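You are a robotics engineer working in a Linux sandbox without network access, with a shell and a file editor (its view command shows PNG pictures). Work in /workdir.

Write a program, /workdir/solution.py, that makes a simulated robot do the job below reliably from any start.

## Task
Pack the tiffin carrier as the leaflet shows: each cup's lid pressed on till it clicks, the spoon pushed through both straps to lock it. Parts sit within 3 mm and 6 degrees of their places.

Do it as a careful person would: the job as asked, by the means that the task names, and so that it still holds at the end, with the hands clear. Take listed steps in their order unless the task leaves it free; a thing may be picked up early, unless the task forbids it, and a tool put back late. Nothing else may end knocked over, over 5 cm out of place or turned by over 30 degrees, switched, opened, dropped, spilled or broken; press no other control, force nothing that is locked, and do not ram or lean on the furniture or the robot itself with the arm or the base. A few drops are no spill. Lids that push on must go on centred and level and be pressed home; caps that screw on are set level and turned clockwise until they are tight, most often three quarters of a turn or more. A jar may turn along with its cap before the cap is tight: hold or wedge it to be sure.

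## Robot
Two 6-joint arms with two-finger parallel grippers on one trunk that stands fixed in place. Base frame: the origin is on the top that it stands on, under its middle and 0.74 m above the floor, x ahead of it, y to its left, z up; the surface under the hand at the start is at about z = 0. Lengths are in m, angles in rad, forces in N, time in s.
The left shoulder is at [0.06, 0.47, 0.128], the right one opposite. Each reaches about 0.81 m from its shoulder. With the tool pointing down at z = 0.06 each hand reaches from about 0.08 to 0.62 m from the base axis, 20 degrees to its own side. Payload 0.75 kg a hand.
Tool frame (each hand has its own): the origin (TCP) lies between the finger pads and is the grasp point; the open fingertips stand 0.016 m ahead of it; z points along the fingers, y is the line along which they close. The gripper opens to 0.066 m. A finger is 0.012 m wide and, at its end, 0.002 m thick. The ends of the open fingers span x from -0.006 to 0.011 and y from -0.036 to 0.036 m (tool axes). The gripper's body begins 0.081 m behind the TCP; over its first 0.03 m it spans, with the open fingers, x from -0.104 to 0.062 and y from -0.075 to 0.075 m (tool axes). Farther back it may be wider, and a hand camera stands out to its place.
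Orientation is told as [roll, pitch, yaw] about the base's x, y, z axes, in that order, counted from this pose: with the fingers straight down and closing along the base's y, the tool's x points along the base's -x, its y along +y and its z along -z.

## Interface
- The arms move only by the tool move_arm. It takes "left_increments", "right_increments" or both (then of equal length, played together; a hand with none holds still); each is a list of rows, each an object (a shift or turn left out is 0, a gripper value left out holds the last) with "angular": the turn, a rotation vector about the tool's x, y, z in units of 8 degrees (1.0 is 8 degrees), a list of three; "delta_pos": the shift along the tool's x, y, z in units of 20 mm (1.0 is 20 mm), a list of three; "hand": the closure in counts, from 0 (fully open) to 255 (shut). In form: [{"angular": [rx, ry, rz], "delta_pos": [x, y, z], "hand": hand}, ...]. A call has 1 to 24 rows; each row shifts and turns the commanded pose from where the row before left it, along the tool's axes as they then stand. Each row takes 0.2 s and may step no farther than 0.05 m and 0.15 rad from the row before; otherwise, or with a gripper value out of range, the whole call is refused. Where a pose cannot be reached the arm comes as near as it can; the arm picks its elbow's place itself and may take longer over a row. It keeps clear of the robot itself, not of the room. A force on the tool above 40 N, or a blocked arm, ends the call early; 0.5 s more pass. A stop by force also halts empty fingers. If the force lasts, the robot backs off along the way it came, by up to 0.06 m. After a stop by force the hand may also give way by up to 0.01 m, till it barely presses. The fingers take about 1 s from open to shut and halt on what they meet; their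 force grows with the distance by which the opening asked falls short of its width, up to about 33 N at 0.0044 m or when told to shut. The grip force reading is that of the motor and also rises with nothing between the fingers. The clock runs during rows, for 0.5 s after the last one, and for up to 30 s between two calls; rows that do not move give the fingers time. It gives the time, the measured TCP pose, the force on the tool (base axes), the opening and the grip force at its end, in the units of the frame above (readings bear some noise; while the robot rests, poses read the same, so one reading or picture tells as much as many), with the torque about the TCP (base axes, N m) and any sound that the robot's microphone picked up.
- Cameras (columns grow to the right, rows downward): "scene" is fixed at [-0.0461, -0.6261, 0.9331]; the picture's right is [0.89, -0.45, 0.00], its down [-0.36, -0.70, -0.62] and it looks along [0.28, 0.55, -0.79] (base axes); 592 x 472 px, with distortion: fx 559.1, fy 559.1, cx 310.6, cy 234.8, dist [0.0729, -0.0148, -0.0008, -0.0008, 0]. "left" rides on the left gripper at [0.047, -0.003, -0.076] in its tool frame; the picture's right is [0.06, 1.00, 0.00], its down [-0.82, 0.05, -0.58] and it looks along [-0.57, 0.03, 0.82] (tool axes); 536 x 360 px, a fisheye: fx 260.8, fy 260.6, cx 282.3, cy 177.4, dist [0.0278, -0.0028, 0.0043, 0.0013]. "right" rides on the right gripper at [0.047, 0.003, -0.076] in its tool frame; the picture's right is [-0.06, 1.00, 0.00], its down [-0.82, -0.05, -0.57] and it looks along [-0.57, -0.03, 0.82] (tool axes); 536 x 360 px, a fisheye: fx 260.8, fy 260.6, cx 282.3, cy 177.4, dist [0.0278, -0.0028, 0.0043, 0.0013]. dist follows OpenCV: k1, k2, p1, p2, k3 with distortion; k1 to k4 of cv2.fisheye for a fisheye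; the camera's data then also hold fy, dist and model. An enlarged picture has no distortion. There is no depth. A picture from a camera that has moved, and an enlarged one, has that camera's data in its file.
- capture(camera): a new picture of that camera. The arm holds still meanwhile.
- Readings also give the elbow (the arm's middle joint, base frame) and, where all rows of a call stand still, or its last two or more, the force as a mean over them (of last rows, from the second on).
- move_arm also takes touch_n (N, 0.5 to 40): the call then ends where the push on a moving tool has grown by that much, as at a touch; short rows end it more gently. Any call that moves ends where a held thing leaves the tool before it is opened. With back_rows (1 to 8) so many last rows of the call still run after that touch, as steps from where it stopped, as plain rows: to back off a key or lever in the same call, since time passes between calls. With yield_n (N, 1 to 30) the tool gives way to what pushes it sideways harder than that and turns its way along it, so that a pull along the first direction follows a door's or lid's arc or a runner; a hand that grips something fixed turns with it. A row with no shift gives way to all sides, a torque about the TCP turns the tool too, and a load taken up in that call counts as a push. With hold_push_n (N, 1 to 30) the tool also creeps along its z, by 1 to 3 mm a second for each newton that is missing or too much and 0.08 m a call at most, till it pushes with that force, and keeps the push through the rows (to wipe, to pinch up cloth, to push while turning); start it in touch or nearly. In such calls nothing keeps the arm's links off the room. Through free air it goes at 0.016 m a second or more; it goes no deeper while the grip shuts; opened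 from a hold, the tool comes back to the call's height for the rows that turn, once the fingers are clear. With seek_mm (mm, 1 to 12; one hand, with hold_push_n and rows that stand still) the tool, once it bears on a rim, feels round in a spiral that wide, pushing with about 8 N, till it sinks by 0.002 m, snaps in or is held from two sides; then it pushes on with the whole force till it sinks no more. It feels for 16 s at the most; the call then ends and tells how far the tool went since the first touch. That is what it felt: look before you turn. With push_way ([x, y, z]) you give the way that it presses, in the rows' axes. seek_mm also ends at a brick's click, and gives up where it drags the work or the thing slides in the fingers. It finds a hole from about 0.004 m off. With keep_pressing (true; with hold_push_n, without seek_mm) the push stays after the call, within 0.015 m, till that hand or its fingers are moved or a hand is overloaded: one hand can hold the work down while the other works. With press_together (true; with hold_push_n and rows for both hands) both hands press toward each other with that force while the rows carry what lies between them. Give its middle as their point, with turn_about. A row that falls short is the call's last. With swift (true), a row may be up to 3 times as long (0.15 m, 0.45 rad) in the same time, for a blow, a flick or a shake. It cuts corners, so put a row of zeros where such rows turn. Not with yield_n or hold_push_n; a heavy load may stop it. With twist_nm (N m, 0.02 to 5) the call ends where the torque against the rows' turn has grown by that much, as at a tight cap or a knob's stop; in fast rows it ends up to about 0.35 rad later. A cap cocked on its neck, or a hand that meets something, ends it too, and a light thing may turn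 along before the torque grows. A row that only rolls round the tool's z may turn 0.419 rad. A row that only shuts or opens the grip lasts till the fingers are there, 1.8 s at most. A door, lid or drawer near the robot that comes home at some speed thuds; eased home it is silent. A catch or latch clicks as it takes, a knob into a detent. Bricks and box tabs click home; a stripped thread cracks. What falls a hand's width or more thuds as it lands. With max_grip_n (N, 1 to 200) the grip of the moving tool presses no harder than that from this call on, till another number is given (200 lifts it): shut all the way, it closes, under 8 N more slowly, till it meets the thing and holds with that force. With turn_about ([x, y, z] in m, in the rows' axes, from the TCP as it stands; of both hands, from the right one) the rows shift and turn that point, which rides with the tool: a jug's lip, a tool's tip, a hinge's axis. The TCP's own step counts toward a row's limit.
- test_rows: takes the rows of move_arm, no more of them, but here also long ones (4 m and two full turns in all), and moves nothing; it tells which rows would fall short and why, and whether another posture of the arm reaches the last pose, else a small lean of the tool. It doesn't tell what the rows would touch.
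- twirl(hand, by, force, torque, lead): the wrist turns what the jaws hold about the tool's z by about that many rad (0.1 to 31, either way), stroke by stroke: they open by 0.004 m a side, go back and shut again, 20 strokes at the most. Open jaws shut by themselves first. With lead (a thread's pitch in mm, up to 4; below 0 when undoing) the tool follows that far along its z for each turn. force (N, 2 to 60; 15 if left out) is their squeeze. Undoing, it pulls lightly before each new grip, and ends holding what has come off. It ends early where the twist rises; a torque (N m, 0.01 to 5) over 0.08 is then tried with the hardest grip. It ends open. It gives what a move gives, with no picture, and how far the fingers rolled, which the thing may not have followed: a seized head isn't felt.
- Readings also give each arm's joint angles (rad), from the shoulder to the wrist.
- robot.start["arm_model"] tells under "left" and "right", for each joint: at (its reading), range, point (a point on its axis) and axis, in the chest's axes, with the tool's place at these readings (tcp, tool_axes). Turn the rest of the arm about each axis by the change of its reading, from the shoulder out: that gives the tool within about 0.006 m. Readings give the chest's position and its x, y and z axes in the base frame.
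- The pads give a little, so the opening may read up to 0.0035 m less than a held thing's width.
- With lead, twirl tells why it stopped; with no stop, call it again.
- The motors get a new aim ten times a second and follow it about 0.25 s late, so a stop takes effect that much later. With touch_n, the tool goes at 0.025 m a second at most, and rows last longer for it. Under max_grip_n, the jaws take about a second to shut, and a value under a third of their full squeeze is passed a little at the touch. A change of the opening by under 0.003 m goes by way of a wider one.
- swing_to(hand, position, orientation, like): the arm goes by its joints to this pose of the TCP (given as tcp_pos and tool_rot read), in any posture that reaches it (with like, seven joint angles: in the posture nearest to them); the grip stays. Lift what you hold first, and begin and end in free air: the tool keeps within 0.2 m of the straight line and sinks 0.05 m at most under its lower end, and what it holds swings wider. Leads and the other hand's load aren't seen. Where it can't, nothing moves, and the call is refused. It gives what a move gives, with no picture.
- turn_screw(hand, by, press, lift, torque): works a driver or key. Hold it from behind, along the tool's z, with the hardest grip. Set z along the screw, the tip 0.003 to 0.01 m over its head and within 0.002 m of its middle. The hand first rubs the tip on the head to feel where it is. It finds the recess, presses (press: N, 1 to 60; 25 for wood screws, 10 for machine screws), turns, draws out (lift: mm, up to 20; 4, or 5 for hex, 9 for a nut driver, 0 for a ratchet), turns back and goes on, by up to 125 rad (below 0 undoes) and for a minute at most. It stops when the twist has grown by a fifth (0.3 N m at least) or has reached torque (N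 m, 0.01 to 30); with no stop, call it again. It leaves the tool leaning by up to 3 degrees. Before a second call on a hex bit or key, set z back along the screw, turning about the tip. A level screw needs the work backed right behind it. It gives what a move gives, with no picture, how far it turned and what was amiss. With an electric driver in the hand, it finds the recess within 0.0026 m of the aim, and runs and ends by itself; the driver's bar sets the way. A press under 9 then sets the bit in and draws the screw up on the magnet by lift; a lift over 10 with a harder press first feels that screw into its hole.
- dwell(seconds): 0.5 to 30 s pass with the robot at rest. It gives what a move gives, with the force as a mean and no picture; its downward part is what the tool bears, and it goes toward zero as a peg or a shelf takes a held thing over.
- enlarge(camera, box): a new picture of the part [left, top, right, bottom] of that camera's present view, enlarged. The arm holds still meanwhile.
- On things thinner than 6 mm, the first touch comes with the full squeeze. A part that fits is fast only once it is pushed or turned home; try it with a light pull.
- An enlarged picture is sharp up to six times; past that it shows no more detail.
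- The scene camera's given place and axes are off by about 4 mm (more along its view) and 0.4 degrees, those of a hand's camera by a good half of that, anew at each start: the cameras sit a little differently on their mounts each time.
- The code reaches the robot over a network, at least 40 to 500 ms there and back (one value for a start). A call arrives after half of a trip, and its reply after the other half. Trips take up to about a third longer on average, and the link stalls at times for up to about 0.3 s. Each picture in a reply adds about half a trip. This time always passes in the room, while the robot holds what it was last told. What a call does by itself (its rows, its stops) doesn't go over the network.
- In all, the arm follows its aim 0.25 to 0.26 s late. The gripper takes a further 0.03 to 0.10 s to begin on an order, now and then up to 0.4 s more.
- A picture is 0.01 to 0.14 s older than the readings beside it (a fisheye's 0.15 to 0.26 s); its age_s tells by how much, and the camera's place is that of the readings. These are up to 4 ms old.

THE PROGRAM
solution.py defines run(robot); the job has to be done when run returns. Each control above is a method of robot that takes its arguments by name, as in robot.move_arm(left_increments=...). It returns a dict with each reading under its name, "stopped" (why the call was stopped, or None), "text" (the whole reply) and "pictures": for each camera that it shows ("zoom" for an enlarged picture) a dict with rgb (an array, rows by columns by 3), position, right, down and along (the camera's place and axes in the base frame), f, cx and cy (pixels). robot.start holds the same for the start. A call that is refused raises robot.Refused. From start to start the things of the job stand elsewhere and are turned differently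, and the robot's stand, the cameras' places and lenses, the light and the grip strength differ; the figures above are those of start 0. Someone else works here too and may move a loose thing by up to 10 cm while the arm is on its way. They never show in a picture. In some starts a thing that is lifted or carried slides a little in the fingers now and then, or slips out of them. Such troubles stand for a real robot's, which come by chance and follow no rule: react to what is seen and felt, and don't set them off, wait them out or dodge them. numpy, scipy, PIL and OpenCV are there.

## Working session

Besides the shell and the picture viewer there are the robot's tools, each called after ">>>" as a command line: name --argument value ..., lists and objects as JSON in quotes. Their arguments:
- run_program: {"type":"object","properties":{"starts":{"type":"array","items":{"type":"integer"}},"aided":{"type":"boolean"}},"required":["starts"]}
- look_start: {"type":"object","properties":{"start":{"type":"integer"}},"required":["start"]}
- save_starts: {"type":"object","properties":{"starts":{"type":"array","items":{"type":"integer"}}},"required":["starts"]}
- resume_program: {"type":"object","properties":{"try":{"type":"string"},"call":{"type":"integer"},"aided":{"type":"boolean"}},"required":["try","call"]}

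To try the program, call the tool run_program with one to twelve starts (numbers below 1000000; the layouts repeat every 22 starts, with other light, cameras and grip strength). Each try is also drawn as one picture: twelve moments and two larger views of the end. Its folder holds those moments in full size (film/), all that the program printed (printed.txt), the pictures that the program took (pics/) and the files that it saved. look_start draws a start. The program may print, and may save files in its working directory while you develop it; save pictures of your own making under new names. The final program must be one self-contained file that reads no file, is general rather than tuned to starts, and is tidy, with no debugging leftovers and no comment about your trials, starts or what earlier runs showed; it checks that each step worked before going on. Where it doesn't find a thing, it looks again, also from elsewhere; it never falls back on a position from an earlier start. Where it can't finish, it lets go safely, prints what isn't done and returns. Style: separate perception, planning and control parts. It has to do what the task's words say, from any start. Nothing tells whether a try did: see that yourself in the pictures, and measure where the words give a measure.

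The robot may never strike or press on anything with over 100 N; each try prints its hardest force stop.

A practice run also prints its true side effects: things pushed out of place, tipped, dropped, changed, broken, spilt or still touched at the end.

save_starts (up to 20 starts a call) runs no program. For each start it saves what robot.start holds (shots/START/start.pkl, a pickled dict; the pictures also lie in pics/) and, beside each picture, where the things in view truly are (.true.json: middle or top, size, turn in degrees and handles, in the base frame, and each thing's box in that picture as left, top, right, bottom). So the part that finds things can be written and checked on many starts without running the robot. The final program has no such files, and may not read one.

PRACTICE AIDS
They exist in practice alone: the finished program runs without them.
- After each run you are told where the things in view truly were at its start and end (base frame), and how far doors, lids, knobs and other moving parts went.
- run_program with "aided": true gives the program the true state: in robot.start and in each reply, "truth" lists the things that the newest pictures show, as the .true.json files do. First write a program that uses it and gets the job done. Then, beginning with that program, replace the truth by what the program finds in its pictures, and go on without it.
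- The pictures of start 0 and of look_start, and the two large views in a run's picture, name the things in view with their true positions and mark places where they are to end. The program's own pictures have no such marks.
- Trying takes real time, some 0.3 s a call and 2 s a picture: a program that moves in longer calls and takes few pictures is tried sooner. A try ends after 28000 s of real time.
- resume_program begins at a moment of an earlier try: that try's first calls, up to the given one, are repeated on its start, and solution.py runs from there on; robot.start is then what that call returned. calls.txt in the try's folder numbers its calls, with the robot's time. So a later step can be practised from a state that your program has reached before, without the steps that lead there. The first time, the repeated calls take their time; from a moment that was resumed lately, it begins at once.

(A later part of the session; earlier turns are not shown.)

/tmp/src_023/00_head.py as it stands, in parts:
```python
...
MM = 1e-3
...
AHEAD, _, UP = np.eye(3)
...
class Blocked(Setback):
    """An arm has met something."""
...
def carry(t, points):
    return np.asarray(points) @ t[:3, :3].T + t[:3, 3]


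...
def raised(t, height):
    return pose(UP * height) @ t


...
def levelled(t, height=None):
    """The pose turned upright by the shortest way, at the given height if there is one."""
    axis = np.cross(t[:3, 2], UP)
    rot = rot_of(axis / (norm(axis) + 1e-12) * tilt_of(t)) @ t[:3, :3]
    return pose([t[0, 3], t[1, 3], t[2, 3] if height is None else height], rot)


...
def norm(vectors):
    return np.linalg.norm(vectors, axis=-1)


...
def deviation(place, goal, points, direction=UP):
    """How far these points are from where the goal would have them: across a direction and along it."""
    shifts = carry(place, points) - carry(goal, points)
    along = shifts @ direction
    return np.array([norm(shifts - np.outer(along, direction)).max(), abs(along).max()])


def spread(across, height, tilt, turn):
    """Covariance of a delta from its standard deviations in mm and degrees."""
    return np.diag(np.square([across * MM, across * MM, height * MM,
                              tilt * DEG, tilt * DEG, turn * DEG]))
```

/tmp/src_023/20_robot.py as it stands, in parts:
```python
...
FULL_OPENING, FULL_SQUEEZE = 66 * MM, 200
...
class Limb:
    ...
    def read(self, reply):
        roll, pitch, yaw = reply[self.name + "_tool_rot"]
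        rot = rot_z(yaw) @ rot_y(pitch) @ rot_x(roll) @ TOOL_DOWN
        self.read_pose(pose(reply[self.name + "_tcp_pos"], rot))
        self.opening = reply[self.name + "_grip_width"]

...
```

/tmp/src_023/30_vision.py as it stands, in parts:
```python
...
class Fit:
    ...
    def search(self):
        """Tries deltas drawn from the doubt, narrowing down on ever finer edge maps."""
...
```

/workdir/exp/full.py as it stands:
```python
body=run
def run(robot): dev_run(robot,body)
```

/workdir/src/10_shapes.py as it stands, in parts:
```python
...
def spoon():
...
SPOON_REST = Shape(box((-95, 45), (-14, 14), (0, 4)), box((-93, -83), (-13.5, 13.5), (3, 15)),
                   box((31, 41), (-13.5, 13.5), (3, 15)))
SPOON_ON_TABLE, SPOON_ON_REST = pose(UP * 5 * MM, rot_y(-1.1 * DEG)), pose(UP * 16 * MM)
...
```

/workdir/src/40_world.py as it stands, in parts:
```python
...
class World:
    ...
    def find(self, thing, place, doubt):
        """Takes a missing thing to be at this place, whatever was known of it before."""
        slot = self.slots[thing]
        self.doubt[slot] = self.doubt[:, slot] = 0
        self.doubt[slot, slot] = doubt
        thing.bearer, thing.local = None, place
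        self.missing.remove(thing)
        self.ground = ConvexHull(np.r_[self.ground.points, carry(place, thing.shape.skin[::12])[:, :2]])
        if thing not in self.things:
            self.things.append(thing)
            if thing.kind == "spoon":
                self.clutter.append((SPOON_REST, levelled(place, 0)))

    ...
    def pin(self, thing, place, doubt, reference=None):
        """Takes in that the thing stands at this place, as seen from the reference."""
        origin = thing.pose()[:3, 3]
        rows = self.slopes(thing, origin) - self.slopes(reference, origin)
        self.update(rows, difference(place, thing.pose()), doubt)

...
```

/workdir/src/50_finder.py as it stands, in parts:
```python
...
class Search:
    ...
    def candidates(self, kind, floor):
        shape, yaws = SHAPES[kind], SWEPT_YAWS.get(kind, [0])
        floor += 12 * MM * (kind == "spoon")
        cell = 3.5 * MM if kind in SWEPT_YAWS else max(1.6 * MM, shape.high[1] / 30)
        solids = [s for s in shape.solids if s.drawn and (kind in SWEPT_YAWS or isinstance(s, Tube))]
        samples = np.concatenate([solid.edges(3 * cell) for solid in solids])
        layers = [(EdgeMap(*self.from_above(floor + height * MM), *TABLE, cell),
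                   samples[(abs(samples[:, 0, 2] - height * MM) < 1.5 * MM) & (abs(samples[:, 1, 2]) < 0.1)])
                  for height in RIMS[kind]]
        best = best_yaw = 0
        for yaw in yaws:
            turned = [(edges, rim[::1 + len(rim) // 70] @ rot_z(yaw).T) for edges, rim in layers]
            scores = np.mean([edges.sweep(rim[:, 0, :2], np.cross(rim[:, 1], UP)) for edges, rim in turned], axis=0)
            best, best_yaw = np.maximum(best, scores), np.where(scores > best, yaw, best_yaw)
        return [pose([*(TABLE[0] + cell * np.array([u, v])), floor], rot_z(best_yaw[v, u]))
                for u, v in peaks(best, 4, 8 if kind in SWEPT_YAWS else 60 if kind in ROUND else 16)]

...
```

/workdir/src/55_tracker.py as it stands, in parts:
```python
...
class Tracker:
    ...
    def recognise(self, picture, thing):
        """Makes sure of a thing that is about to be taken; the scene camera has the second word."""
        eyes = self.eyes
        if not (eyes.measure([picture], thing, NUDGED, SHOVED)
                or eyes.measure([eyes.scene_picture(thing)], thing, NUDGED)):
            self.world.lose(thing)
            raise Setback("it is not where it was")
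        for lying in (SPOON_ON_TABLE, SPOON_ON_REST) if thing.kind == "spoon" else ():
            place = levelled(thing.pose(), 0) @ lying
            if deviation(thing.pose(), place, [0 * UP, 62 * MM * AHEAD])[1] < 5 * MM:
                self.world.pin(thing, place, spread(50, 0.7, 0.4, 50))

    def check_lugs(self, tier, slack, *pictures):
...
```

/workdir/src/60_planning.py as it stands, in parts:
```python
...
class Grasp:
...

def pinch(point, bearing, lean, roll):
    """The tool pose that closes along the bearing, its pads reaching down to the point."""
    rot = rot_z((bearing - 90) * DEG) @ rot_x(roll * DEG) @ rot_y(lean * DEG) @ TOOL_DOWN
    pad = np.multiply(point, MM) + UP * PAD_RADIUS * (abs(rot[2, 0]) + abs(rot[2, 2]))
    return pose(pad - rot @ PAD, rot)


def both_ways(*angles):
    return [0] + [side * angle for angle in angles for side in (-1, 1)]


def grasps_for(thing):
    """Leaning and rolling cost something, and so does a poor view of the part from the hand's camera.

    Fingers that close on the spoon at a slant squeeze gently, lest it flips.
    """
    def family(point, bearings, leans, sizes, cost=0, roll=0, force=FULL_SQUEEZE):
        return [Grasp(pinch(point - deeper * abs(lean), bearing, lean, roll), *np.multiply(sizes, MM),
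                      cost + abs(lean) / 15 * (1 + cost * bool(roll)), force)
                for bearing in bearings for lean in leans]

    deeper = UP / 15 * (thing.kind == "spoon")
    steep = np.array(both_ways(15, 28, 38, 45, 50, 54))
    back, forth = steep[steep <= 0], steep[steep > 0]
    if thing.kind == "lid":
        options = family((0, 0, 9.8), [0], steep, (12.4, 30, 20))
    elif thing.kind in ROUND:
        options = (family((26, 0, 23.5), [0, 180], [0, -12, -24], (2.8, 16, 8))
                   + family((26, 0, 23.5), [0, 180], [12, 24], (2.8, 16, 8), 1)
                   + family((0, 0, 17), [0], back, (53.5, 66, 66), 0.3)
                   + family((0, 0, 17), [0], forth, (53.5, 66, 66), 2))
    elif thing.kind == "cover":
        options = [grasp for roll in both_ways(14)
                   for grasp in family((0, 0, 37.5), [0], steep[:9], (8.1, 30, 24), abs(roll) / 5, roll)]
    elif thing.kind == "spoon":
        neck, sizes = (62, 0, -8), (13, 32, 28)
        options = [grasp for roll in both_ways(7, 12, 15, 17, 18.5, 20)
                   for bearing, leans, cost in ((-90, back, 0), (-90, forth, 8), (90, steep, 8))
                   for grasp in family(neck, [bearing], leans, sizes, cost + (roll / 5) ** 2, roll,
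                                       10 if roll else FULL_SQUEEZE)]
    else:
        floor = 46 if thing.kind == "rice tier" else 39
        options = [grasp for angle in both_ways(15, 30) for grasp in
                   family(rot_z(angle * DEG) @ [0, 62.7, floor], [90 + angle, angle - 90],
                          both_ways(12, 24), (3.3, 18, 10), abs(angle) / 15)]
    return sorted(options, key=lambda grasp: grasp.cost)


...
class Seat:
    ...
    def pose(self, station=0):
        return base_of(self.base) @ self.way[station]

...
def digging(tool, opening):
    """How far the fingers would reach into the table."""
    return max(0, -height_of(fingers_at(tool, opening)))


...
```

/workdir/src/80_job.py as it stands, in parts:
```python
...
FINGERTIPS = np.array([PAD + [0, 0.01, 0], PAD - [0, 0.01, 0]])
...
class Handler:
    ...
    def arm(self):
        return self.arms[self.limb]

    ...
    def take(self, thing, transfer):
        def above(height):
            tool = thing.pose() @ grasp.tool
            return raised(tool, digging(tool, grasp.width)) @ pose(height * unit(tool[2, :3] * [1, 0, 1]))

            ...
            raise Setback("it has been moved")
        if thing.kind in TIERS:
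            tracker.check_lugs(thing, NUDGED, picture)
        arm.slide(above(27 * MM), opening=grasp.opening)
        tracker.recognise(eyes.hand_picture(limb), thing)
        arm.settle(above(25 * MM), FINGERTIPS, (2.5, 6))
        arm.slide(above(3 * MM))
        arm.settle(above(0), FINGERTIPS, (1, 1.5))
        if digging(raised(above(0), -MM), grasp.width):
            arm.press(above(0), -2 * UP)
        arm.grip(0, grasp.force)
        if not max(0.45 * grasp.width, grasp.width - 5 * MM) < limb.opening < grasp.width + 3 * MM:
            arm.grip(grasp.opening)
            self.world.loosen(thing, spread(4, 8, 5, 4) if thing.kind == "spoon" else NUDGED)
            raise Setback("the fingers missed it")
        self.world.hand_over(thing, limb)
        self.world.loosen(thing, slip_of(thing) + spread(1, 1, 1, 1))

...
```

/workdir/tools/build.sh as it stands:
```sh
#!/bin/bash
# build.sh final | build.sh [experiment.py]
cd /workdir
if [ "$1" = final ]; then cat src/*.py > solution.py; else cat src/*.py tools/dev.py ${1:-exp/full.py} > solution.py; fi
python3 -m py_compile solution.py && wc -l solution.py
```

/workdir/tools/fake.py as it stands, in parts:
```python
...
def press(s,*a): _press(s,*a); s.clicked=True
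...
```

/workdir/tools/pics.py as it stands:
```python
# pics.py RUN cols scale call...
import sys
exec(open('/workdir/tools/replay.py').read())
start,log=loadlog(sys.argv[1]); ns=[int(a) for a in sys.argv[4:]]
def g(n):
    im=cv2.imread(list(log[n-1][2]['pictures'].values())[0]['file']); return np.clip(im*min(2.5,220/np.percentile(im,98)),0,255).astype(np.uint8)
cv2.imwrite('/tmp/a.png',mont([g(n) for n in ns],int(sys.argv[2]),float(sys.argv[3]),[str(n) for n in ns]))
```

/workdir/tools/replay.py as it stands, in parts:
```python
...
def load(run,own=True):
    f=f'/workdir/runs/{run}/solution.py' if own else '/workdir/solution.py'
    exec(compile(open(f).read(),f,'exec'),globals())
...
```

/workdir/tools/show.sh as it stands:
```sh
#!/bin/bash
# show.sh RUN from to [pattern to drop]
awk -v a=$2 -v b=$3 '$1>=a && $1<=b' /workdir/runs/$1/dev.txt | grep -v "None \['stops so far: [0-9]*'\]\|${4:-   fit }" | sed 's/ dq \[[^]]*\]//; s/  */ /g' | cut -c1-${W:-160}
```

>>> run_program --starts '[110,111,137,145]' --aided true

```text
start 110: the program ran to its end; ended at 523 s after 289 calls; force stops 3, the hardest at 46 N; side effects: none; picture: runs/027_start110/film.png
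truly, at the start (base frame, m): tiffin frame middle [0.367, 0.162, 0.102], turned -167.0 degrees; rice tier middle [0.141, 0.313, 0.031], turned -17.0 degrees; empty tier middle [0.326, 0.339, 0.031], turned -1.0 degrees; pickle cup middle [0.153, 0.007, 0.016], turned 91.0 degrees; pickle cup middle [0.082, -0.138, 0.016], turned -6.0 degrees; pickle cup middle [0.146, 0.118, 0.016], turned 99.0 degrees; empty tier middle [0.541, 0.535, 0.031], turned -83.0 degrees; chutney cup middle [0.437, 0.024, 0.016], turned -26.0 degrees; chutney cup middle [0.344, -0.158, 0.016], turned 4.0 degrees; chutney cup middle [0.408, -0.066, 0.016], turned -105.0 degrees; tiffin cover middle [0.317, 0.519, 0.025], turned -70.0 degrees; locking spoon middle [0.5, -0.152, 0.013], turned -90.0 degrees; cup lid middle [0.101, -0.257, 0.01], turned -63.0 degrees; cup lid middle [0.19, -0.112, 0.01], turned 3.0 degrees; cup lid middle [0.6, -0.248, 0.01], turned 70.0 degrees; cup lid middle [0.238, 0.009, 0.01], turned -177.0 degrees
truly, at the end (base frame, m): tiffin frame middle [0.367, 0.162, 0.102], turned -167.0 degrees; rice tier middle [0.141, 0.313, 0.031], turned -17.0 degrees; empty tier middle [0.326, 0.339, 0.031], turned -1.0 degrees; pickle cup middle [0.153, 0.007, 0.016], turned 91.0 degrees; pickle cup middle [0.078, -0.131, 0.016], turned -18.0 degrees; pickle cup middle [0.146, 0.118, 0.016], turned 99.0 degrees; empty tier middle [0.541, 0.535, 0.031], turned -83.0 degrees; chutney cup middle [0.437, 0.024, 0.016], turned -26.0 degrees; chutney cup middle [0.345, -0.156, 0.016], turned 3.0 degrees; chutney cup middle [0.408, -0.066, 0.016], turned -105.0 degrees; tiffin cover middle [0.317, 0.519, 0.025], turned -70.0 degrees; locking spoon middle [0.18, -0.231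, 0.003], turned -30.0 degrees; cup lid middle [0.101, -0.257, 0.01], turned -63.0 degrees; cup lid middle [0.19, -0.112, 0.01], turned 3.0 degrees; cup lid middle [0.6, -0.248, 0.01], turned 70.0 degrees; cup lid middle [0.238, 0.009, 0.01], turned -177.0 degrees

start 111: the program ran to its end; ended at 644 s after 385 calls; force stops 0; side effects: none; picture: runs/027_start111/film.png
truly, at the start (base frame, m): tiffin frame middle [0.363, 0.063, 0.102], turned -93.0 degrees; rice tier middle [0.089, 0.133, 0.031], turned 179.0 degrees; empty tier middle [0.383, 0.236, 0.031], turned -92.0 degrees; pickle cup middle [0.412, -0.071, 0.016], turned 112.0 degrees; pickle cup middle [0.271, -0.094, 0.016], turned -165.0 degrees; pickle cup middle [0.643, -0.293, 0.016], turned -34.0 degrees; empty tier middle [0.629, 0.401, 0.031], turned 155.0 degrees; chutney cup middle [0.23, 0.117, 0.016], turned 173.0 degrees; chutney cup middle [0.433, -0.172, 0.016], turned -175.0 degrees; chutney cup middle [0.516, 0.01, 0.016], turned 88.0 degrees; tiffin cover middle [0.164, 0.316, 0.025], turned 172.0 degrees; locking spoon middle [0.5, -0.253, 0.013], turned -90.0 degrees; cup lid middle [0.138, -0.23, 0.01], turned 130.0 degrees; cup lid middle [0.125, 0.011, 0.01], turned -156.0 degrees; cup lid middle [0.239, -0.248, 0.01], turned -88.0 degrees; cup lid middle [0.209, -0.374, 0.01], turned -105.0 degrees
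truly, at the end (base frame, m): tiffin frame middle [0.363, 0.063, 0.102], turned -93.0 degrees; rice tier middle [0.089, 0.133, 0.031], turned 179.0 degrees; empty tier middle [0.383, 0.236, 0.031], turned -92.0 degrees; pickle cup middle [0.412, -0.071, 0.016], turned 112.0 degrees; pickle cup middle [0.271, -0.094, 0.016], turned -165.0 degrees; pickle cup middle [0.643, -0.293, 0.016], turned -34.0 degrees; empty tier middle [0.629, 0.401, 0.031], turned 155.0 degrees; chutney cup middle [0.23, 0.119, 0.016], turned 173.0 degrees; chutney cup middle [0.433, -0.172, 0.016], turned -175.0 degrees; chutney cup middle [0.516, 0.01, 0.016], turned 88.0 degrees; tiffin cover middle [0.164, 0.316, 0.025], turned 172.0 degrees; locking spoon middle [0.157, 0.007, 0.036], turned -61.0 degrees; cup lid middle [0.138, -0.23, 0.01], turned 130.0 degrees; cup lid middle [0.125, 0.011, 0.01], turned -156.0 degrees; cup lid middle [0.239, -0.248, 0.01], turned -88.0 degrees; cup lid middle [0.209, -0.374, 0.01], turned -105.0 degrees

start 137: the program ran to its end; ended at 645 s after 349 calls; force stops 0; side effects: none; picture: runs/027_start137/film.png
truly, at the start (base frame, m): tiffin frame middle [0.375, 0.106, 0.102], turned -97.0 degrees; rice tier middle [0.167, 0.317, 0.031], turned -114.0 degrees; empty tier middle [0.382, 0.304, 0.031], turned -17.0 degrees; pickle cup middle [0.206, 0.104, 0.016], turned -53.0 degrees; pickle cup middle [0.106, 0.115, 0.016], turned -103.0 degrees; pickle cup middle [0.534, 0.104, 0.016], turned -138.0 degrees; empty tier middle [0.51, 0.534, 0.031], turned -2.0 degrees; chutney cup middle [0.136, -0.109, 0.016], turned 62.0 degrees; chutney cup middle [0.327, -0.078, 0.016], turned -171.0 degrees; chutney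 cup middle [0.536, -0.026, 0.016], turned -84.0 degrees; tiffin cover middle [0.246, 0.609, 0.025], turned 139.0 degrees; locking spoon middle [0.478, -0.214, 0.013], turned -104.0 degrees; cup lid middle [0.238, -0.147, 0.01], turned 97.0 degrees; cup lid middle [0.242, -0.001, 0.01], turned 79.0 degrees; cup lid middle [0.632, -0.122, 0.01], turned -93.0 degrees; cup lid middle [0.325, -0.2, 0.01], turned -98.0 degrees
truly, at the end (base frame, m): tiffin frame middle [0.375, 0.106, 0.102], turned -97.0 degrees; rice tier middle [0.167, 0.317, 0.031], turned -114.0 degrees; empty tier middle [0.382, 0.304, 0.031], turned -17.0 degrees; pickle cup middle [0.206, 0.104, 0.016], turned -53.0 degrees; pickle cup middle [0.106, 0.115, 0.016], turned -103.0 degrees; pickle cup middle [0.534, 0.104, 0.016], turned -138.0 degrees; empty tier middle [0.51, 0.534, 0.031], turned -2.0 degrees; chutney cup middle [0.136, -0.109, 0.016], turned 62.0 degrees; chutney cup middle [0.327, -0.078, 0.016], turned -171.0 degrees; chutney cup middle [0.536, -0.026, 0.016], turned -84.0 degrees; tiffin cover middle [0.246, 0.609, 0.025], turned 139.0 degrees; locking spoon middle [0.34, -0.272, 0.002], turned 151.0 degrees; cup lid middle [0.238, -0.147, 0.01], turned 97.0 degrees; cup lid middle [0.242, -0.001, 0.01], turned 79.0 degrees; cup lid middle [0.632, -0.122, 0.01], turned -93.0 degrees; cup lid middle [0.325, -0.2, 0.01], turned -98.0 degrees

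start 145: the program ran to its end; ended at 878 s after 499 calls; force stops 1, the hardest at 40 N; side effects: none; picture: runs/027_start145/film.png
truly, at the start (base frame, m): tiffin frame middle [0.358, 0.153, 0.102], turned -99.0 degrees; rice tier middle [0.235, 0.341, 0.031], turned 158.0 degrees; empty tier middle [0.16, 0.142, 0.031], turned 74.0 degrees; pickle cup middle [0.282, -0.005, 0.016], turned -79.0 degrees; pickle cup middle [0.129, -0.021, 0.016], turned 164.0 degrees; pickle cup middle [0.533, 0.04, 0.016], turned -122.0 degrees; empty tier middle [0.464, 0.356, 0.031], turned -18.0 degrees; chutney cup middle [0.225, -0.282, 0.016], turned -154.0 degrees; chutney cup middle [0.352, -0.099, 0.016], turned 80.0 degrees; chutney cup middle [0.422, 0.009, 0.016], turned 103.0 degrees; tiffin cover middle [0.284, 0.539, 0.025], turned 15.0 degrees; locking spoon middle [0.508, -0.156, 0.013], turned -88.0 degrees; cup lid middle [0.407, -0.298, 0.01], turned -103.0 degrees; cup lid middle [0.251, -0.086, 0.01], turned 73.0 degrees; cup lid middle [0.399, -0.193, 0.01], turned -104.0 degrees; cup lid middle [0.125, -0.224, 0.01], turned 37.0 degrees
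truly, at the end (base frame, m): tiffin frame middle [0.358, 0.153, 0.102], turned -99.0 degrees; rice tier middle [0.235, 0.341, 0.031], turned 158.0 degrees; empty tier middle [0.16, 0.142, 0.031], turned 74.0 degrees; pickle cup middle [0.282, -0.005, 0.016], turned -79.0 degrees; pickle cup middle [0.129, -0.021, 0.016], turned 164.0 degrees; pickle cup middle [0.533, 0.04, 0.016], turned -122.0 degrees; empty tier middle [0.464, 0.356, 0.031], turned -18.0 degrees; chutney cup middle [0.225, -0.282, 0.016], turned -154.0 degrees; chutney cup middle [0.352, -0.099, 0.016], turned 80.0 degrees; chutney cup middle [0.422, 0.009, 0.016], turned 103.0 degrees; tiffin cover middle [0.284, 0.539, 0.025], turned 15.0 degrees; locking spoon middle [0.541, -0.234, 0.002], turned -119.0 degrees; cup lid middle [0.407, -0.298, 0.01], turned -103.0 degrees; cup lid middle [0.251, -0.086, 0.01], turned 73.0 degrees; cup lid middle [0.399, -0.193, 0.01], turned -104.0 degrees; cup lid middle [0.125, -0.224, 0.01], turned 37.0 degrees
```

```bash
cd /workdir; grep -h '## ' runs/027*/dev.txt | cut -c1-90
```

```text
 68   107 ## cfg (-45, 48, 10) right w 11.8 [1]
 69   109 ##     setback the arm stopped in row 5 (right hand): the held thing left the to
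 90   157 ## cfg (-28, 62, 200) right w 11.0 [1]
 96   175 ##     setback the arm stopped in row 5 (right hand): the held thing left the to
160   280 ## cfg (-45, 96, 200) right w 29.5 [180]
161   281 ##     setback the arm stopped in row 4 (right hand): the held thing left the to
186   333 ##     setback the arm stopped in row 1 (right hand): the force on the tool pass
203   365 ##     setback the fingers missed it
219   394 ##     setback the fingers missed it
235   420 ##     setback the arm stopped in row 1 (right hand): the force on the tool pass
251   446 ##     setback the fingers missed it
268   480 ##     setback the fingers missed it
285   507 ##     setback the arm stopped in row 1 (right hand): the force on the tool pass
 34    65 ##     setback the fingers missed it
 45    84 ## cfg (-28, 62, 200) right w 12.6 [0]
 56   112 ##     held w 12.6 [0]
 89   163 ## cfg (-45, 96, 200) right w 30.1 [1]
 99   182 ##     held w 30.1 [1]
131   227 ## cfg (-15, 96, 200) right w 30.1 [1]
141   250 ##     held w 30.1 [1]
174   300 ## cfg (-45, 96, 10) right w 30.6 [1]
189   337 ##     held w 30.4 [2]
221   391 ## cfg (-45, 25, 10) right w 9.2 [1]
232   423 ##     held w 9.2 [2]
263   472 ## cfg (-45, 62, 200) right w 11.0 [1]
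269   489 ##     setback the arm stopped in row 19 (right hand): the held thing left the t
381   626 ## end the spoon is nowhere to be seen
 31    58 ##     setback the fingers missed it
 42    77 ##     setback the fingers missed it
 52    95 ## cfg (-45, 96, 200) right w 30.0 [0]
 63   121 ##     held w 30.0 [0]
 93   162 ## cfg (-15, 96, 200) right w 30.1 [1]
103   180 ##     held w 30.1 [2]
133   222 ## cfg (-45, 62, 10) right w 11.6 [1]
143   245 ##     held w 10.4 [2]
167   277 ##     setback it has turned in the fingers
186   323 ##     setback the fingers missed it
207   363 ## cfg (-45, 48, 10) right w 17.2 [1]
218   393 ##     held w 0.8 [4]
227   408 ##     setback it has turned in the fingers
242   450 ##     setback it is not where it was
270   499 ## cfg (-45, 25, 200) right w 9.9 [2]
280   518 ##     held w 9.0 [2]
309   559 ## cfg (-45, 96, 10) right w 30.7 [1]
324   601 ##     held w 30.5 [2]
122   179 ## cfg (-45, 62, 10) right w 15.2 [1]
132   200 ##     held w 0.0 [1]
132   200 ##     setback it has slipped out of the fingers
146   224 ## cfg (-45, 62, 200) right w 10.9 [1]
160   269 ##     held w 10.2 [0]
192   321 ## cfg (-45, 25, 200) right w 9.0 [0]
206   364 ##     held w 9.0 [0]
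239   417 ## cfg (-45, 48, 200) right w 10.9 [1]
249   440 ##     held w 10.5 [0]
274   474 ##     setback the arm stopped in row 4 (right hand): the held thing left the to
289   513 ##     setback the arm stopped in row 6 (right hand): the force on the tool pass
300   533 ## cfg (-28, 62, 200) right w 12.7 [2]
310   555 ##     held w 12.7 [3]
340   596 ## cfg (-15, 96, 200) right w 29.8 [1]
354   634 ##     held w 29.8 [2]
385   684 ## cfg (-45, 48, 10) right w 12.1 [1]
391   701 ##     setback the arm stopped in row 5 (right hand): the held thing left the to
422   754 ## cfg (-45, 25, 10) right w 9.3 [1]
432   775 ##     held w 9.0 [1]
466   822 ## cfg (-45, 96, 200) right w 29.8 [2]
476   842 ##     held w 29.8 [2]
```

```bash
cd /workdir; export W=200; for a in "111 30 35" "137 28 32" "137 39 43" "137 182 187" "137 202 208" "110 178 187" "110 198 204" "145 270 290" "145 117 123"; do set -- $a; bash tools/show.sh 027_start$1 $2 $3 'fit\|see [^s]'; echo; done
```

```text
 30 58 see spoon True n 177 q r81/r81 sur 1 [-0.1 -0.1 0.1] [ 0. -0. 0.] err [16.8 8.2 0.3] yaw -0.6 tilt 0.1/0
 31 60 mv r [ 516 -298 24] miss [ 0.1 0.2 -1.1] F [6.0, 0.5, -2.0]
 32 62 mv r [ 517 -299 22] miss [ 0.7 -0.6 0.1] F [5.0, 0.1, -0.8]
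 33 64 grip 0.0 -> 27.4 7.7
 34 65 grip 32.0 -> 32.2 0.1
 34 65 ** SETBACK the fingers missed it
 34 65 ## setback the fingers missed it
 35 69 mv r [ 517 -299 71] miss [ 0.2 -0.2 -0.7] F [0.6, -0.1, -1.2]

 28 54 mv r [ 466 -275 23] miss [-0.8 -2. -1.7] F [-2.8, -0.7, -3.3]
 29 55 mv r [ 467 -273 22] miss [ 0.4 -0.5 -0.3] F [-1.4, 0.8, -2.9]
 30 56 grip 0.0 -> 26.9 24.3
 31 58 grip 32.0 -> 31.9 0.0
 31 58 ** SETBACK the fingers missed it
 31 58 ## setback the fingers missed it
 32 62 mv r [ 467 -274 71] miss [ 0.8 -0. -0.8] F [0.9, 0.2, -1.2]

 39 73 mv r [ 472 -252 25] miss [ 0.6 -0.8 0.2] F [-2.9, -0.1, -1.8]
 40 74 mv r [ 472 -251 22] miss [ 0.2 -0.2 0. ] F [-2.5, -2.7, -0.8]
 41 76 grip 0.0 -> 27.3 8.9
 42 77 grip 32.0 -> 32.3 0.1
 42 77 ** SETBACK the fingers missed it
 42 77 ## setback the fingers missed it
 43 81 mv r [ 472 -250 72] miss [-0.2 0.4 -1.1] F [-2.0, 1.4, -2.6]

182 316 see spoon True n 209 q r73/r77 sur 6 [-0. -0.5 -0.3] [-0.2 0. -0.2] err [-1.2 -5.8 11.7] yaw -0.5 tilt 5.1/1
183 319 mv r [ 377 -385 33] miss [-2.2 -0.7 -0. ] F [-3.8, -0.2, -2.5]
184 320 mv r [ 379 -384 31] miss [-0.3 0.3 1.4] F [-3.7, 0.7, -1.4]
185 322 grip 0.0 -> 0.0 19.0
186 323 grip 32.0 -> 32.1 0.0
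186 323 ** SETBACK the fingers missed it
186 323 ## setback the fingers missed it
187 327 mv r [ 379 -384 82] miss [-0.7 -0.3 0.4] F [1.2, -1.9, 0.4]

203 353 mv r [ 391 -371 33] miss [ 7. 1.1 15.5] F [-2.7, 1.3, -0.1]
205 356 mv r [ 392 -371 33] miss [ 7.7 1.2 15.4] F [-2.1, -1.0, 1.1]
206 357 press [-0. -0. -2.] off [ 3.4 -0.2 0.3 5.6 -9.7 -1.6] F [1.7, -0.4, 12.2]
207 363 grip 0.0 -> 17.2 8.4
207 363 ## cfg (-45, 48, 10) right w 17.2 [1]
208 365 mv r [ 387 -372 47] miss [ 0.7 0.6 -0.4] F [4.7, -0.9, -1.2]

178 323 mv r [ 301 -291 42] miss [ 0.3 0.5 -0.5] F [5.4, 4.3, -0.4]
179 324 mv r [ 302 -291 20] miss [ 1.2 0.2 -0.9] F [2.5, -0.4, -1.2]
180 326 mv r [ 302 -291 20] miss [1.1 0.4 2.1] F [6.3, 2.6, 5.9]
181 327 mv r [ 302 -291 20] miss [1.1 0.3 2.1] F [6.4, 2.7, 5.2]
182 328 mv r [ 302 -291 20] miss [1.2 0.3 2.1] F [5.2, 0.0, 8.0]
183 330 mv r [ 302 -291 20] miss [1.3 0.4 2.1] F [6.4, 5.0, 7.5]
184 331 mv r [ 302 -291 20] miss [1.1 0.3 2.2] F [0.8, -0.2, 9.9]
185 332 press [-0. -0. -2.] off [ 1. 0.4 2. 6.1 -7.6 -5.1] F [-0.5, -2.5, 27.7]
186 333 !! move_arm stopped in row 1 (right hand): the force on the tool passed its limit at 46 N (the readings are from after the stop); the commanded pose is now the measured one ['stopped in row 1 
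186 333 ** SETBACK the arm stopped in row 1 (right hand): the force on the tool passed its limit at 46 N (the readings are from after the stop); the commanded pose is now the measured one
186 333 ## setback the arm stopped in row 1 (right hand): the force on the tool passed its limit at 46 N (the readings are from after the stop); the commanded pose is now the measured one
187 338 mv r [ 302 -294 142] miss [ 0.9 -1.5 2.8] F [-1.4, -0.3, 0.6]

198 353 mv r [ 305 -300 19] miss [-1.1 -0.1 2.4] F [-3.0, -3.1, 9.5]
199 355 mv r [ 305 -300 19] miss [-1. -0. 2.3] F [0.4, 0.5, 9.4]
200 356 mv r [ 305 -300 19] miss [-1.1 -0.1 2.3] F [-5.6, -1.7, 8.3]
201 357 press [-0. -0. -2.] off [-1. -0.1 2.1 -3.2 8.1 -5. ] F [2.7, -4.2, 30.8]
202 363 grip 0.0 -> 50.0 9.5
203 365 grip 50.0 -> 49.5 0.1
203 365 ** SETBACK the fingers missed it
203 365 ## setback the fingers missed it
204 369 mv r [ 306 -300 59] miss [ 1.6 0.5 -0.8] F [3.2, 0.7, 1.2]

270 469 mv r [ 378 -386 66] miss [ 0.2 -0.5 0.3] F [-2.3, -0.1, -0.6]
272 469 see spoon True n 66 255 q r83/r87/s99/s96 sur 10 2 [-0.2 -0.3 0.9] [0.8 0.4 0.3] err [-0.6 -4. 0.9] yaw -0.3 tilt 0.7/2
272 469 AT spoon True [ 1.1 0.3 45.5] [0.4 0.6 0.7] tip [-373.6 15.2 50.1]
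273 472 !! move_arm stopped in row 4 (right hand): the held thing left the tool; the commanded pose is now the measured one ['stopped in row 4 (right hand): the held thing left the tool; the commanded
273 472 ** SETBACK the arm stopped in row 4 (right hand): the held thing left the tool; the commanded pose is now the measured one
274 474 mv r [ 379 -384 101] miss [1.3 0.8 9.2] F [5.2, -0.1, -0.4]
274 474 ## setback the arm stopped in row 4 (right hand): the held thing left the tool; the commanded pose is now the measured one
274 474 ** SETBACK it has slipped out of the fingers
277 487 mv r [ 59 -883 306] miss [-0.9 -3.3 -4.1] F [0.8, -9.1, 4.2]
282 501 mv r [ 379 -446 308] miss [ 0.7 -1.5 -2.3] F [6.1, -1.0, 3.2]
284 506 mv r [ 378 -444 86] miss [-1. 0.3 -2. ] F [-4.7, 2.4, -1.9]
285 508 grip 66.0 -> 65.7 0.1
286 508 see spoon True n 131 q r92/r94 sur 2 [ 1.7 0.8 -3. ] [-1.4 -0.7 -1.1] err [-1.4 -3.6 1.4] yaw 0.1 tilt 1.9/2
287 511 mv r [ 359 -399 42] miss [ 0.5 0.2 -1.7] F [7.5, 0.2, -1.6]
288 511 see spoon True n 135 q r88/r87 sur 2 [-0.2 -0. 0.2] [-0.1 -0. -0.1] err [-1.5 -3.3 0.1] yaw 0.1 tilt 1.7/2
289 513 !! move_arm stopped in row 6 (right hand): the force on the tool passed its limit at 40 N (the readings are from after the stop); the commanded pose is now the measured one ['stopped in row 6 
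289 513 ** SETBACK the arm stopped in row 6 (right hand): the force on the tool passed its limit at 40 N (the readings are from after the stop); the commanded pose is now the measured one
289 513 ## setback the arm stopped in row 6 (right hand): the force on the tool passed its limit at 40 N (the readings are from after the stop); the commanded pose is now the measured one
290 517 mv r [ 364 -397 72] miss [1.2 0.7 6.5] F [0.5, 0.2, -3.3]

117 169 see spoon True n 125 q r96/r96 sur 0 [ 0.3 0.1 -0.3] [ 0. -0.1 0. ] err [-1.1 -4.3 1.9] yaw -0.4 tilt 5.0/0
118 173 mv r [ 509 -227 49] miss [-1.3 -0. -1.3] F [-5.2, -0.4, -2.6]
119 173 see spoon True n 158 q r91/r91 sur 1 [-0.1 -0. 0.1] [-0. -0. -0.] err [-0.5 -4. 1.4] yaw -0.3 tilt 0.7/0
120 176 mv r [ 510 -227 25] miss [-0.1 0.3 -0.4] F [7.1, 2.2, -2.2]
121 177 mv r [ 509 -227 22] miss [-0.5 -0.1 -0.6] F [3.7, 2.1, -2.1]
122 179 grip 0.0 -> 15.2 9.9
122 179 ## cfg (-45, 62, 10) right w 15.2 [1]
123 182 mv r [ 509 -228 61] miss [ 0.2 -0.2 -1.3] F [11.6, 2.0, -2.0]
```

```bash
cd /workdir; export W=220; bash tools/show.sh 027_start137 196 206 'fit\|see [^s]'; grep '^20[35] ' runs/027_start137/dev.txt | cut -c1-250; python3 - <<'EOF'
import pickle
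s,l=pickle.load(open('/workdir/runs/027_start137/log.pkl','rb'))
print(l[202][2]['text'][-600:]); print(l[202][1])
EOF
python3 tools/pics.py 027_start145 2 1 286 288
```

```text
197 343 mv r [ 390 -371 33] miss [ 5.8 1.1 15.4] F [1.9, -0.3, 1.5]
199 346 mv r [ 390 -371 33] miss [ 6.2 1.4 15.4] F [1.8, -0.6, 0.3]
201 350 mv r [ 390 -371 33] miss [ 6.5 1.5 15.4] F [-1.6, -0.6, 1.7]
203 353 mv r [ 391 -371 33] miss [ 7. 1.1 15.5] F [-2.7, 1.3, -0.1]
205 356 mv r [ 392 -371 33] miss [ 7.7 1.2 15.4] F [-2.1, -1.0, 1.1]
206 357 press [-0. -0. -2.] off [ 3.4 -0.2 0.3 5.6 -9.7 -1.6] F [1.7, -0.4, 12.2]
203   353   mv r [ 391 -371   33] miss [ 7.   1.1 15.5] dq [ -5.  -35.6  -7.   20.8  16.3 -23.2] F [-2.7, 1.3, -0.1]
205   356   mv r [ 392 -371   33] miss [ 7.7  1.2 15.4] dq [ -4.4 -34.6  -8.   22.8  14.5 -23.9] F [-2.1, -1.0, 1.1]
0.1]
left_wrist_torque: [0.01, 0.03, -0.03]
left_grip_width: 0.0659
left_grasp_force: 0.1
left_joint angles: [0.0, -0.358, 0.0, 1.655, 0.002, 1.841, 0.611]
left_elbow: [0.0099, 0.47, 0.4299]
right_tcp_pos: [0.3956, -0.3711, 0.0347]
right_tool_rot: [-0.059, -0.796, 1.466]
right_force: [-2.7, 1.3, -0.1]
right_wrist_torque: [-0.25, -0.13, -0.12]
right_grip_width: 0.0321
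right_grasp_force: 0.1
right_joint angles: [-0.133, 0.22, 0.0, 2.244, 1.052, 0.965, -2.335]
right_elbow: [0.182, -0.486, 0.408]
chest position: [0.0, -0.0001, 0.1282]
chest axes: [[1.0, 0.0, 0.0], [0.0, 1.0, 0.0], [0.0, 0.0, 1.0]]
{'hand': 'right', 'position': [0.3990876319183972, -0.37113482467117975, 0.04023365015860536], 'orientation': [-0.08553813547239264, -0.7990054907137996, 1.478175744956482], 'like': [-0.131, 0.22, 0.0, 2.244, 1.052, 0.963, -2.33]}
```

View /tmp/a.png

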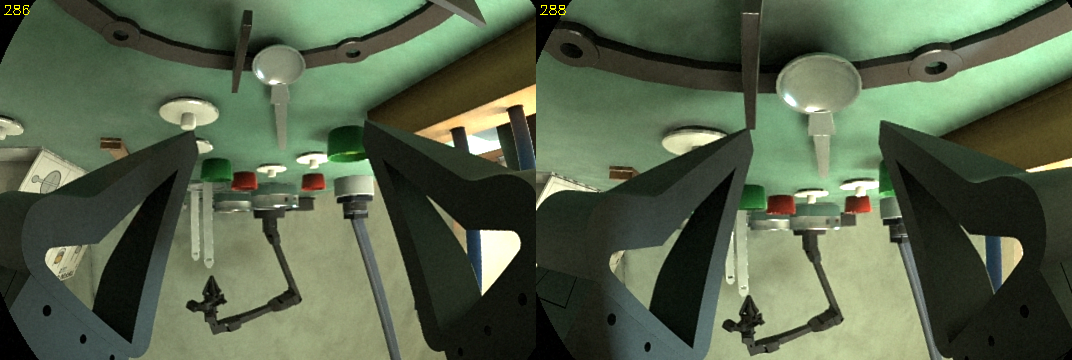

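```bash
cd /workdir; python3 - <<'EOF'
import pickle
s,l=pickle.load(open('/workdir/runs/027_start137/log.pkl','rb'))
for i in range(190,207):
    n,k,d=l[i]
    if 'right_tcp_pos' in d: print(i+1,n,d['right_tcp_pos'],d['right_force'],d['right_joint angles'],[round(x,4) for x in k.get('position',[])])
EOF
W=220 bash tools/show.sh 027_start137 188 196 'fit\|see [^s]'
```

```text
192 move_arm [0.3886, -0.3721, 0.0459] [-3.1, 0.8, -1.7] [-0.129, 0.178, 0.0, 2.234, 0.976, 1.0, -2.218] []
194 move_arm [0.3929, -0.3712, 0.0342] [-8.2, 0.2, 16.8] [-0.133, 0.216, 0.0, 2.243, 1.035, 0.972, -2.313] []
195 swing_to [0.393, -0.3714, 0.0346] [-3.0, 2.3, 1.3] [-0.133, 0.216, 0.0, 2.243, 1.035, 0.974, -2.32] [0.3964, -0.3714, 0.0402]
196 move_arm [0.3942, -0.371, 0.0341] [-14.6, -0.6, 21.2] [-0.133, 0.218, 0.0, 2.244, 1.045, 0.967, -2.325] []
197 swing_to [0.3944, -0.371, 0.0346] [1.9, -0.3, 1.5] [-0.133, 0.218, 0.0, 2.244, 1.045, 0.969, -2.332] [0.3977, -0.3712, 0.0401]
198 move_arm [0.3949, -0.3709, 0.0341] [-10.1, -0.8, 21.1] [-0.133, 0.22, 0.0, 2.246, 1.052, 0.965, -2.332] []
199 swing_to [0.3948, -0.3708, 0.0346] [1.8, -0.6, 0.3] [-0.133, 0.218, 0.0, 2.244, 1.051, 0.967, -2.335] [0.3984, -0.3711, 0.0401]
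200 move_arm [0.3952, -0.3708, 0.0341] [-10.5, 0.0, 21.2] [-0.133, 0.22, 0.0, 2.246, 1.054, 0.963, -2.332] []
201 swing_to [0.3951, -0.3707, 0.0346] [-1.6, -0.6, 1.7] [-0.133, 0.218, 0.0, 2.244, 1.052, 0.965, -2.332] [0.3987, -0.371, 0.0401]
202 move_arm [0.3956, -0.3709, 0.0342] [-5.3, -2.4, 20.3] [-0.131, 0.22, 0.0, 2.244, 1.052, 0.963, -2.33] []
203 swing_to [0.3956, -0.3711, 0.0347] [-2.7, 1.3, -0.1] [-0.133, 0.22, 0.0, 2.244, 1.052, 0.965, -2.335] [0.3991, -0.3711, 0.0402]
204 move_arm [0.3963, -0.371, 0.0341] [-3.6, -1.4, 20.7] [-0.133, 0.22, 0.0, 2.244, 1.054, 0.962, -2.332] []
205 swing_to [0.3963, -0.371, 0.0346] [-2.1, -1.0, 1.1] [-0.133, 0.22, 0.0, 2.244, 1.054, 0.963, -2.335] [0.3998, -0.3712, 0.0402]
206 move_arm [0.3919, -0.3723, 0.0192] [1.7, -0.4, 12.2] [-0.131, 0.26, 0.0, 2.244, 1.04, 0.949, -2.323] []
207 move_arm [0.3912, -0.372, 0.0188] [1.7, -3.2, 14.4] [-0.131, 0.26, 0.0, 2.248, 1.045, 0.949, -2.318] []
189 331 mv r [ 377 -418 98] miss [ 0.2 -0.1 -1.7] F [0.9, 0.8, -2.5]
190 333 grip 66.0 -> 65.9 0.0
191 333 see spoon True n 132 q r95 sur 0 [ 2.4 -0.8 -9.3] [3.1 1.4 0.5] err [-0.9 -8.6 2.3] yaw 0.0 tilt 2.1/1
192 336 mv r [ 384 -373 44] miss [ 0.2 -0.6 -0.6] F [-3.1, 0.8, -1.7]
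193 336 see spoon True n 205 q r97/r97 sur 1 [0.2 0.1 0. ] [-0.1 -0. -0. ] err [-0.4 -6.1 0.5] yaw 0.0 tilt 1.4/1
195 340 mv r [ 388 -372 33] miss [ 4.4 0.6 12.4] F [-3.0, 2.3, 1.3]
```

```bash
cd /workdir; export OMP_NUM_THREADS=1 OPENBLAS_NUM_THREADS=1; python3 - <<'EOF'
import re,glob,numpy as np
v=[]
for f in glob.glob('/workdir/runs/02[1-5]*/dev.txt'):
    L=open(f).read().split('\n')
    for i,l in enumerate(L):
        if 'grip 0.0' in l and ' mv ' in L[i-1]:
            m=np.array(re.search(r'miss \[(.*?)\]',L[i-1])[1].split(),float); v.append((round(np.linalg.norm(m),1),f[14:-8],l.split()[0]))
print(len(v),sorted(v)[-12:])
EOF
cat > /tmp/e.py <<'EOF'
import sys; sys.path.insert(0,'tools'); from sub import sub
sub('60','''        neck, sizes = (62, 0, -8), (13, 32, 28)
        options = [grasp for roll in both_ways(7, 12, 15, 17, 18.5, 20)
                   for bearing, leans, cost in ((-90, back, 0), (-90, forth, 8), (90, steep, 8))
                   for grasp in family(neck, [bearing], leans, sizes, cost + (roll / 5) ** 2, roll,
                                       10 if roll else FULL_SQUEEZE)]
''','''        options = family((62, 0, -8), [-90], [0, -15], (13, 32, 28))
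        for roll in both_ways(7, 12, 15, 18):
            for bearing, leans, cost in (-90, back, 2), (-90, forth, 9), (90, steep, 9):
                options += family((96, 0, -9.5), [bearing], leans, (31.5, 48, 44), cost + (roll / 5) ** 2, roll,
                                  10 if roll else FULL_SQUEEZE)
''')
sub('60','''pinch(point - deeper * abs(lean), bearing''','''pinch(point, bearing''')
sub('60','''    deeper = UP / 15 * (thing.kind == "spoon")
''','')
sub('60','''    Fingers that close on the spoon at a slant squeeze gently, lest it flips.
''','''    Fingers that lean far would slide off the spoon's tapered neck, so they take its bowl;
    if they close at a slant they squeeze gently, lest it flips.
''')
sub('55','''        for lying in (SPOON_ON_TABLE, SPOON_ON_REST) if thing.kind == "spoon" else ():
            place = levelled(thing.pose(), 0) @ lying
            if deviation(thing.pose(), place, [0 * UP, 62 * MM * AHEAD])[1] < 5 * MM:
                self.world.pin(thing, place, spread(50, 0.7, 0.4, 50))
''','''        if thing.kind == "spoon":
            self.lay_flat(thing)

    def lay_flat(self, spoon):
        """A spoon that seems to lie about flat on its rest or on the table does so exactly."""
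        below, (_, rest) = levelled(spoon.pose(), 0), self.world.clutter[0]
        place = below @ (SPOON_ON_REST if deviation(below, rest, SPOON_REST.skin)[0] < 30 * MM else SPOON_ON_TABLE)
        if deviation(spoon.pose(), place, [0 * UP, 80 * MM * AHEAD])[1] < 6 * MM:
            self.world.pin(spoon, place, spread(50, 0.7, 0.4, 50))
''')
sub('40','''        self.ground = ConvexHull(np.r_[self.ground.points, carry(place, thing.shape.skin[::12])[:, :2]])
        if thing not in self.things:
''','''        if thing not in self.things:
            self.ground = ConvexHull(np.r_[self.ground.points, carry(place, thing.shape.skin[::12])[:, :2]])
''')
sub('80','''        if digging(raised(above(0), -MM), grasp.width):
            arm.press(above(0), -2 * UP)
''','''        if deviation(limb.pose(), above(0), FINGERTIPS).max() > 7 * MM:
            raise Blocked("something is in the hand's way")
        if digging(raised(above(0), -MM), grasp.width):
            arm.press(limb.pose(), -2 * UP)
''')
sub('50','''        floor += 12 * MM * (kind == "spoon")
''','''        if kind == "spoon":
            floor += (SPOON_ON_TABLE[2, 3] + SPOON_ON_REST[2, 3]) / 2
''')
EOF
python3 /tmp/e.py; bash tools/build.sh; cat tools/fsum.sh; time python3 tools/fake.py > /tmp/fake.out; bash tools/fsum.sh
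```

```text
748 [(np.float64(3.5), '021_start68', '519'), (np.float64(3.5), '021_start73', '165'), (np.float64(3.5), '024_start121', '1644'), (np.float64(3.5), '025_start153', '617'), (np.float64(3.6), '023_start96', '120'), (np.float64(3.6), '023_start99', '412'), (np.float64(3.7), '021_start82', '238'), (np.float64(4.4), '023_start96', '91'), (np.float64(5.6), '023_start96', '76'), (np.float64(7.0), '024_start111', '299'), (np.float64(7.3), '024_start111', '228'), (np.float64(10.7), '024_start111', '369')]
2378 solution.py
for n in ${@:-0 1 2 3 26 5 6 7 8 9 10 11 12 13 14 15 16 17 18 19 20 21}; do f=/tmp/fake$n.txt; echo "$n $(grep '== frame' $f | cut -c13-) relays $(grep -c RELAY $f) t $(tail -1 $f | cut -c4-) $(grep 'SETBACK\|Error' $f | cut -c22-50 | sort | uniq -c | tr -s ' \n' ' ')"; done
0  frame [370. 163.] 13 relays 6 t   1238 cpu 26 
1  frame [362.  55.] 87 relays 6 t   1413 cpu 41 
2  frame [376. 152.] 81 relays 5 t   1186 cpu 29 
3  frame [352. 290.] 69 relays 1 t    937 cpu 18 
26  frame [375. 248.] 75 relays 2 t   1038 cpu 19 
5  frame [371. 100.] 83 relays 6 t   1281 cpu 27 
6  frame [184. 151.] 79 relays 4 t   1122 cpu 26 
7  frame [385. 104.] 68 relays 7 t   1323 cpu 30 
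8  frame [386. 268.] -53 relays 3 t   1090 cpu 41 
9  frame [400. 203.] -87 relays 2 t   1015 cpu 22 
10  frame [370. 128.] -84 relays 6 t   1280 cpu 30 
11  frame [429. 279.] 20 relays 3 t   1061 cpu 36 
12  frame [201. 302.] 9 relays 1 t    920 cpu 18 
13  frame [354. 149.] 80 relays 5 t   1194 cpu 24 
14  frame [381. 227.] 87 relays 1 t    901 cpu 18 
15  frame [363. 229.] -81 relays 2 t   1003 cpu 18 
16  frame [475. 286.] -67 relays 1 t    930 cpu 18 
17  frame [389.  77.] -86 relays 4 t    841 cpu 50  9 there is no free way for the 
18  frame [347. 121.] -87 relays 8 t   1402 cpu 34 
19  frame [367. 136.] 63 relays 3 t   1010 cpu 20 
20  frame [273. 150.] 4 relays 3 t   1065 cpu 22 
21  frame [183. 318.] 3 relays 1 t    914 cpu 17 
real	4m56.759s
user	9m45.852s
sys	0m0.244s
```

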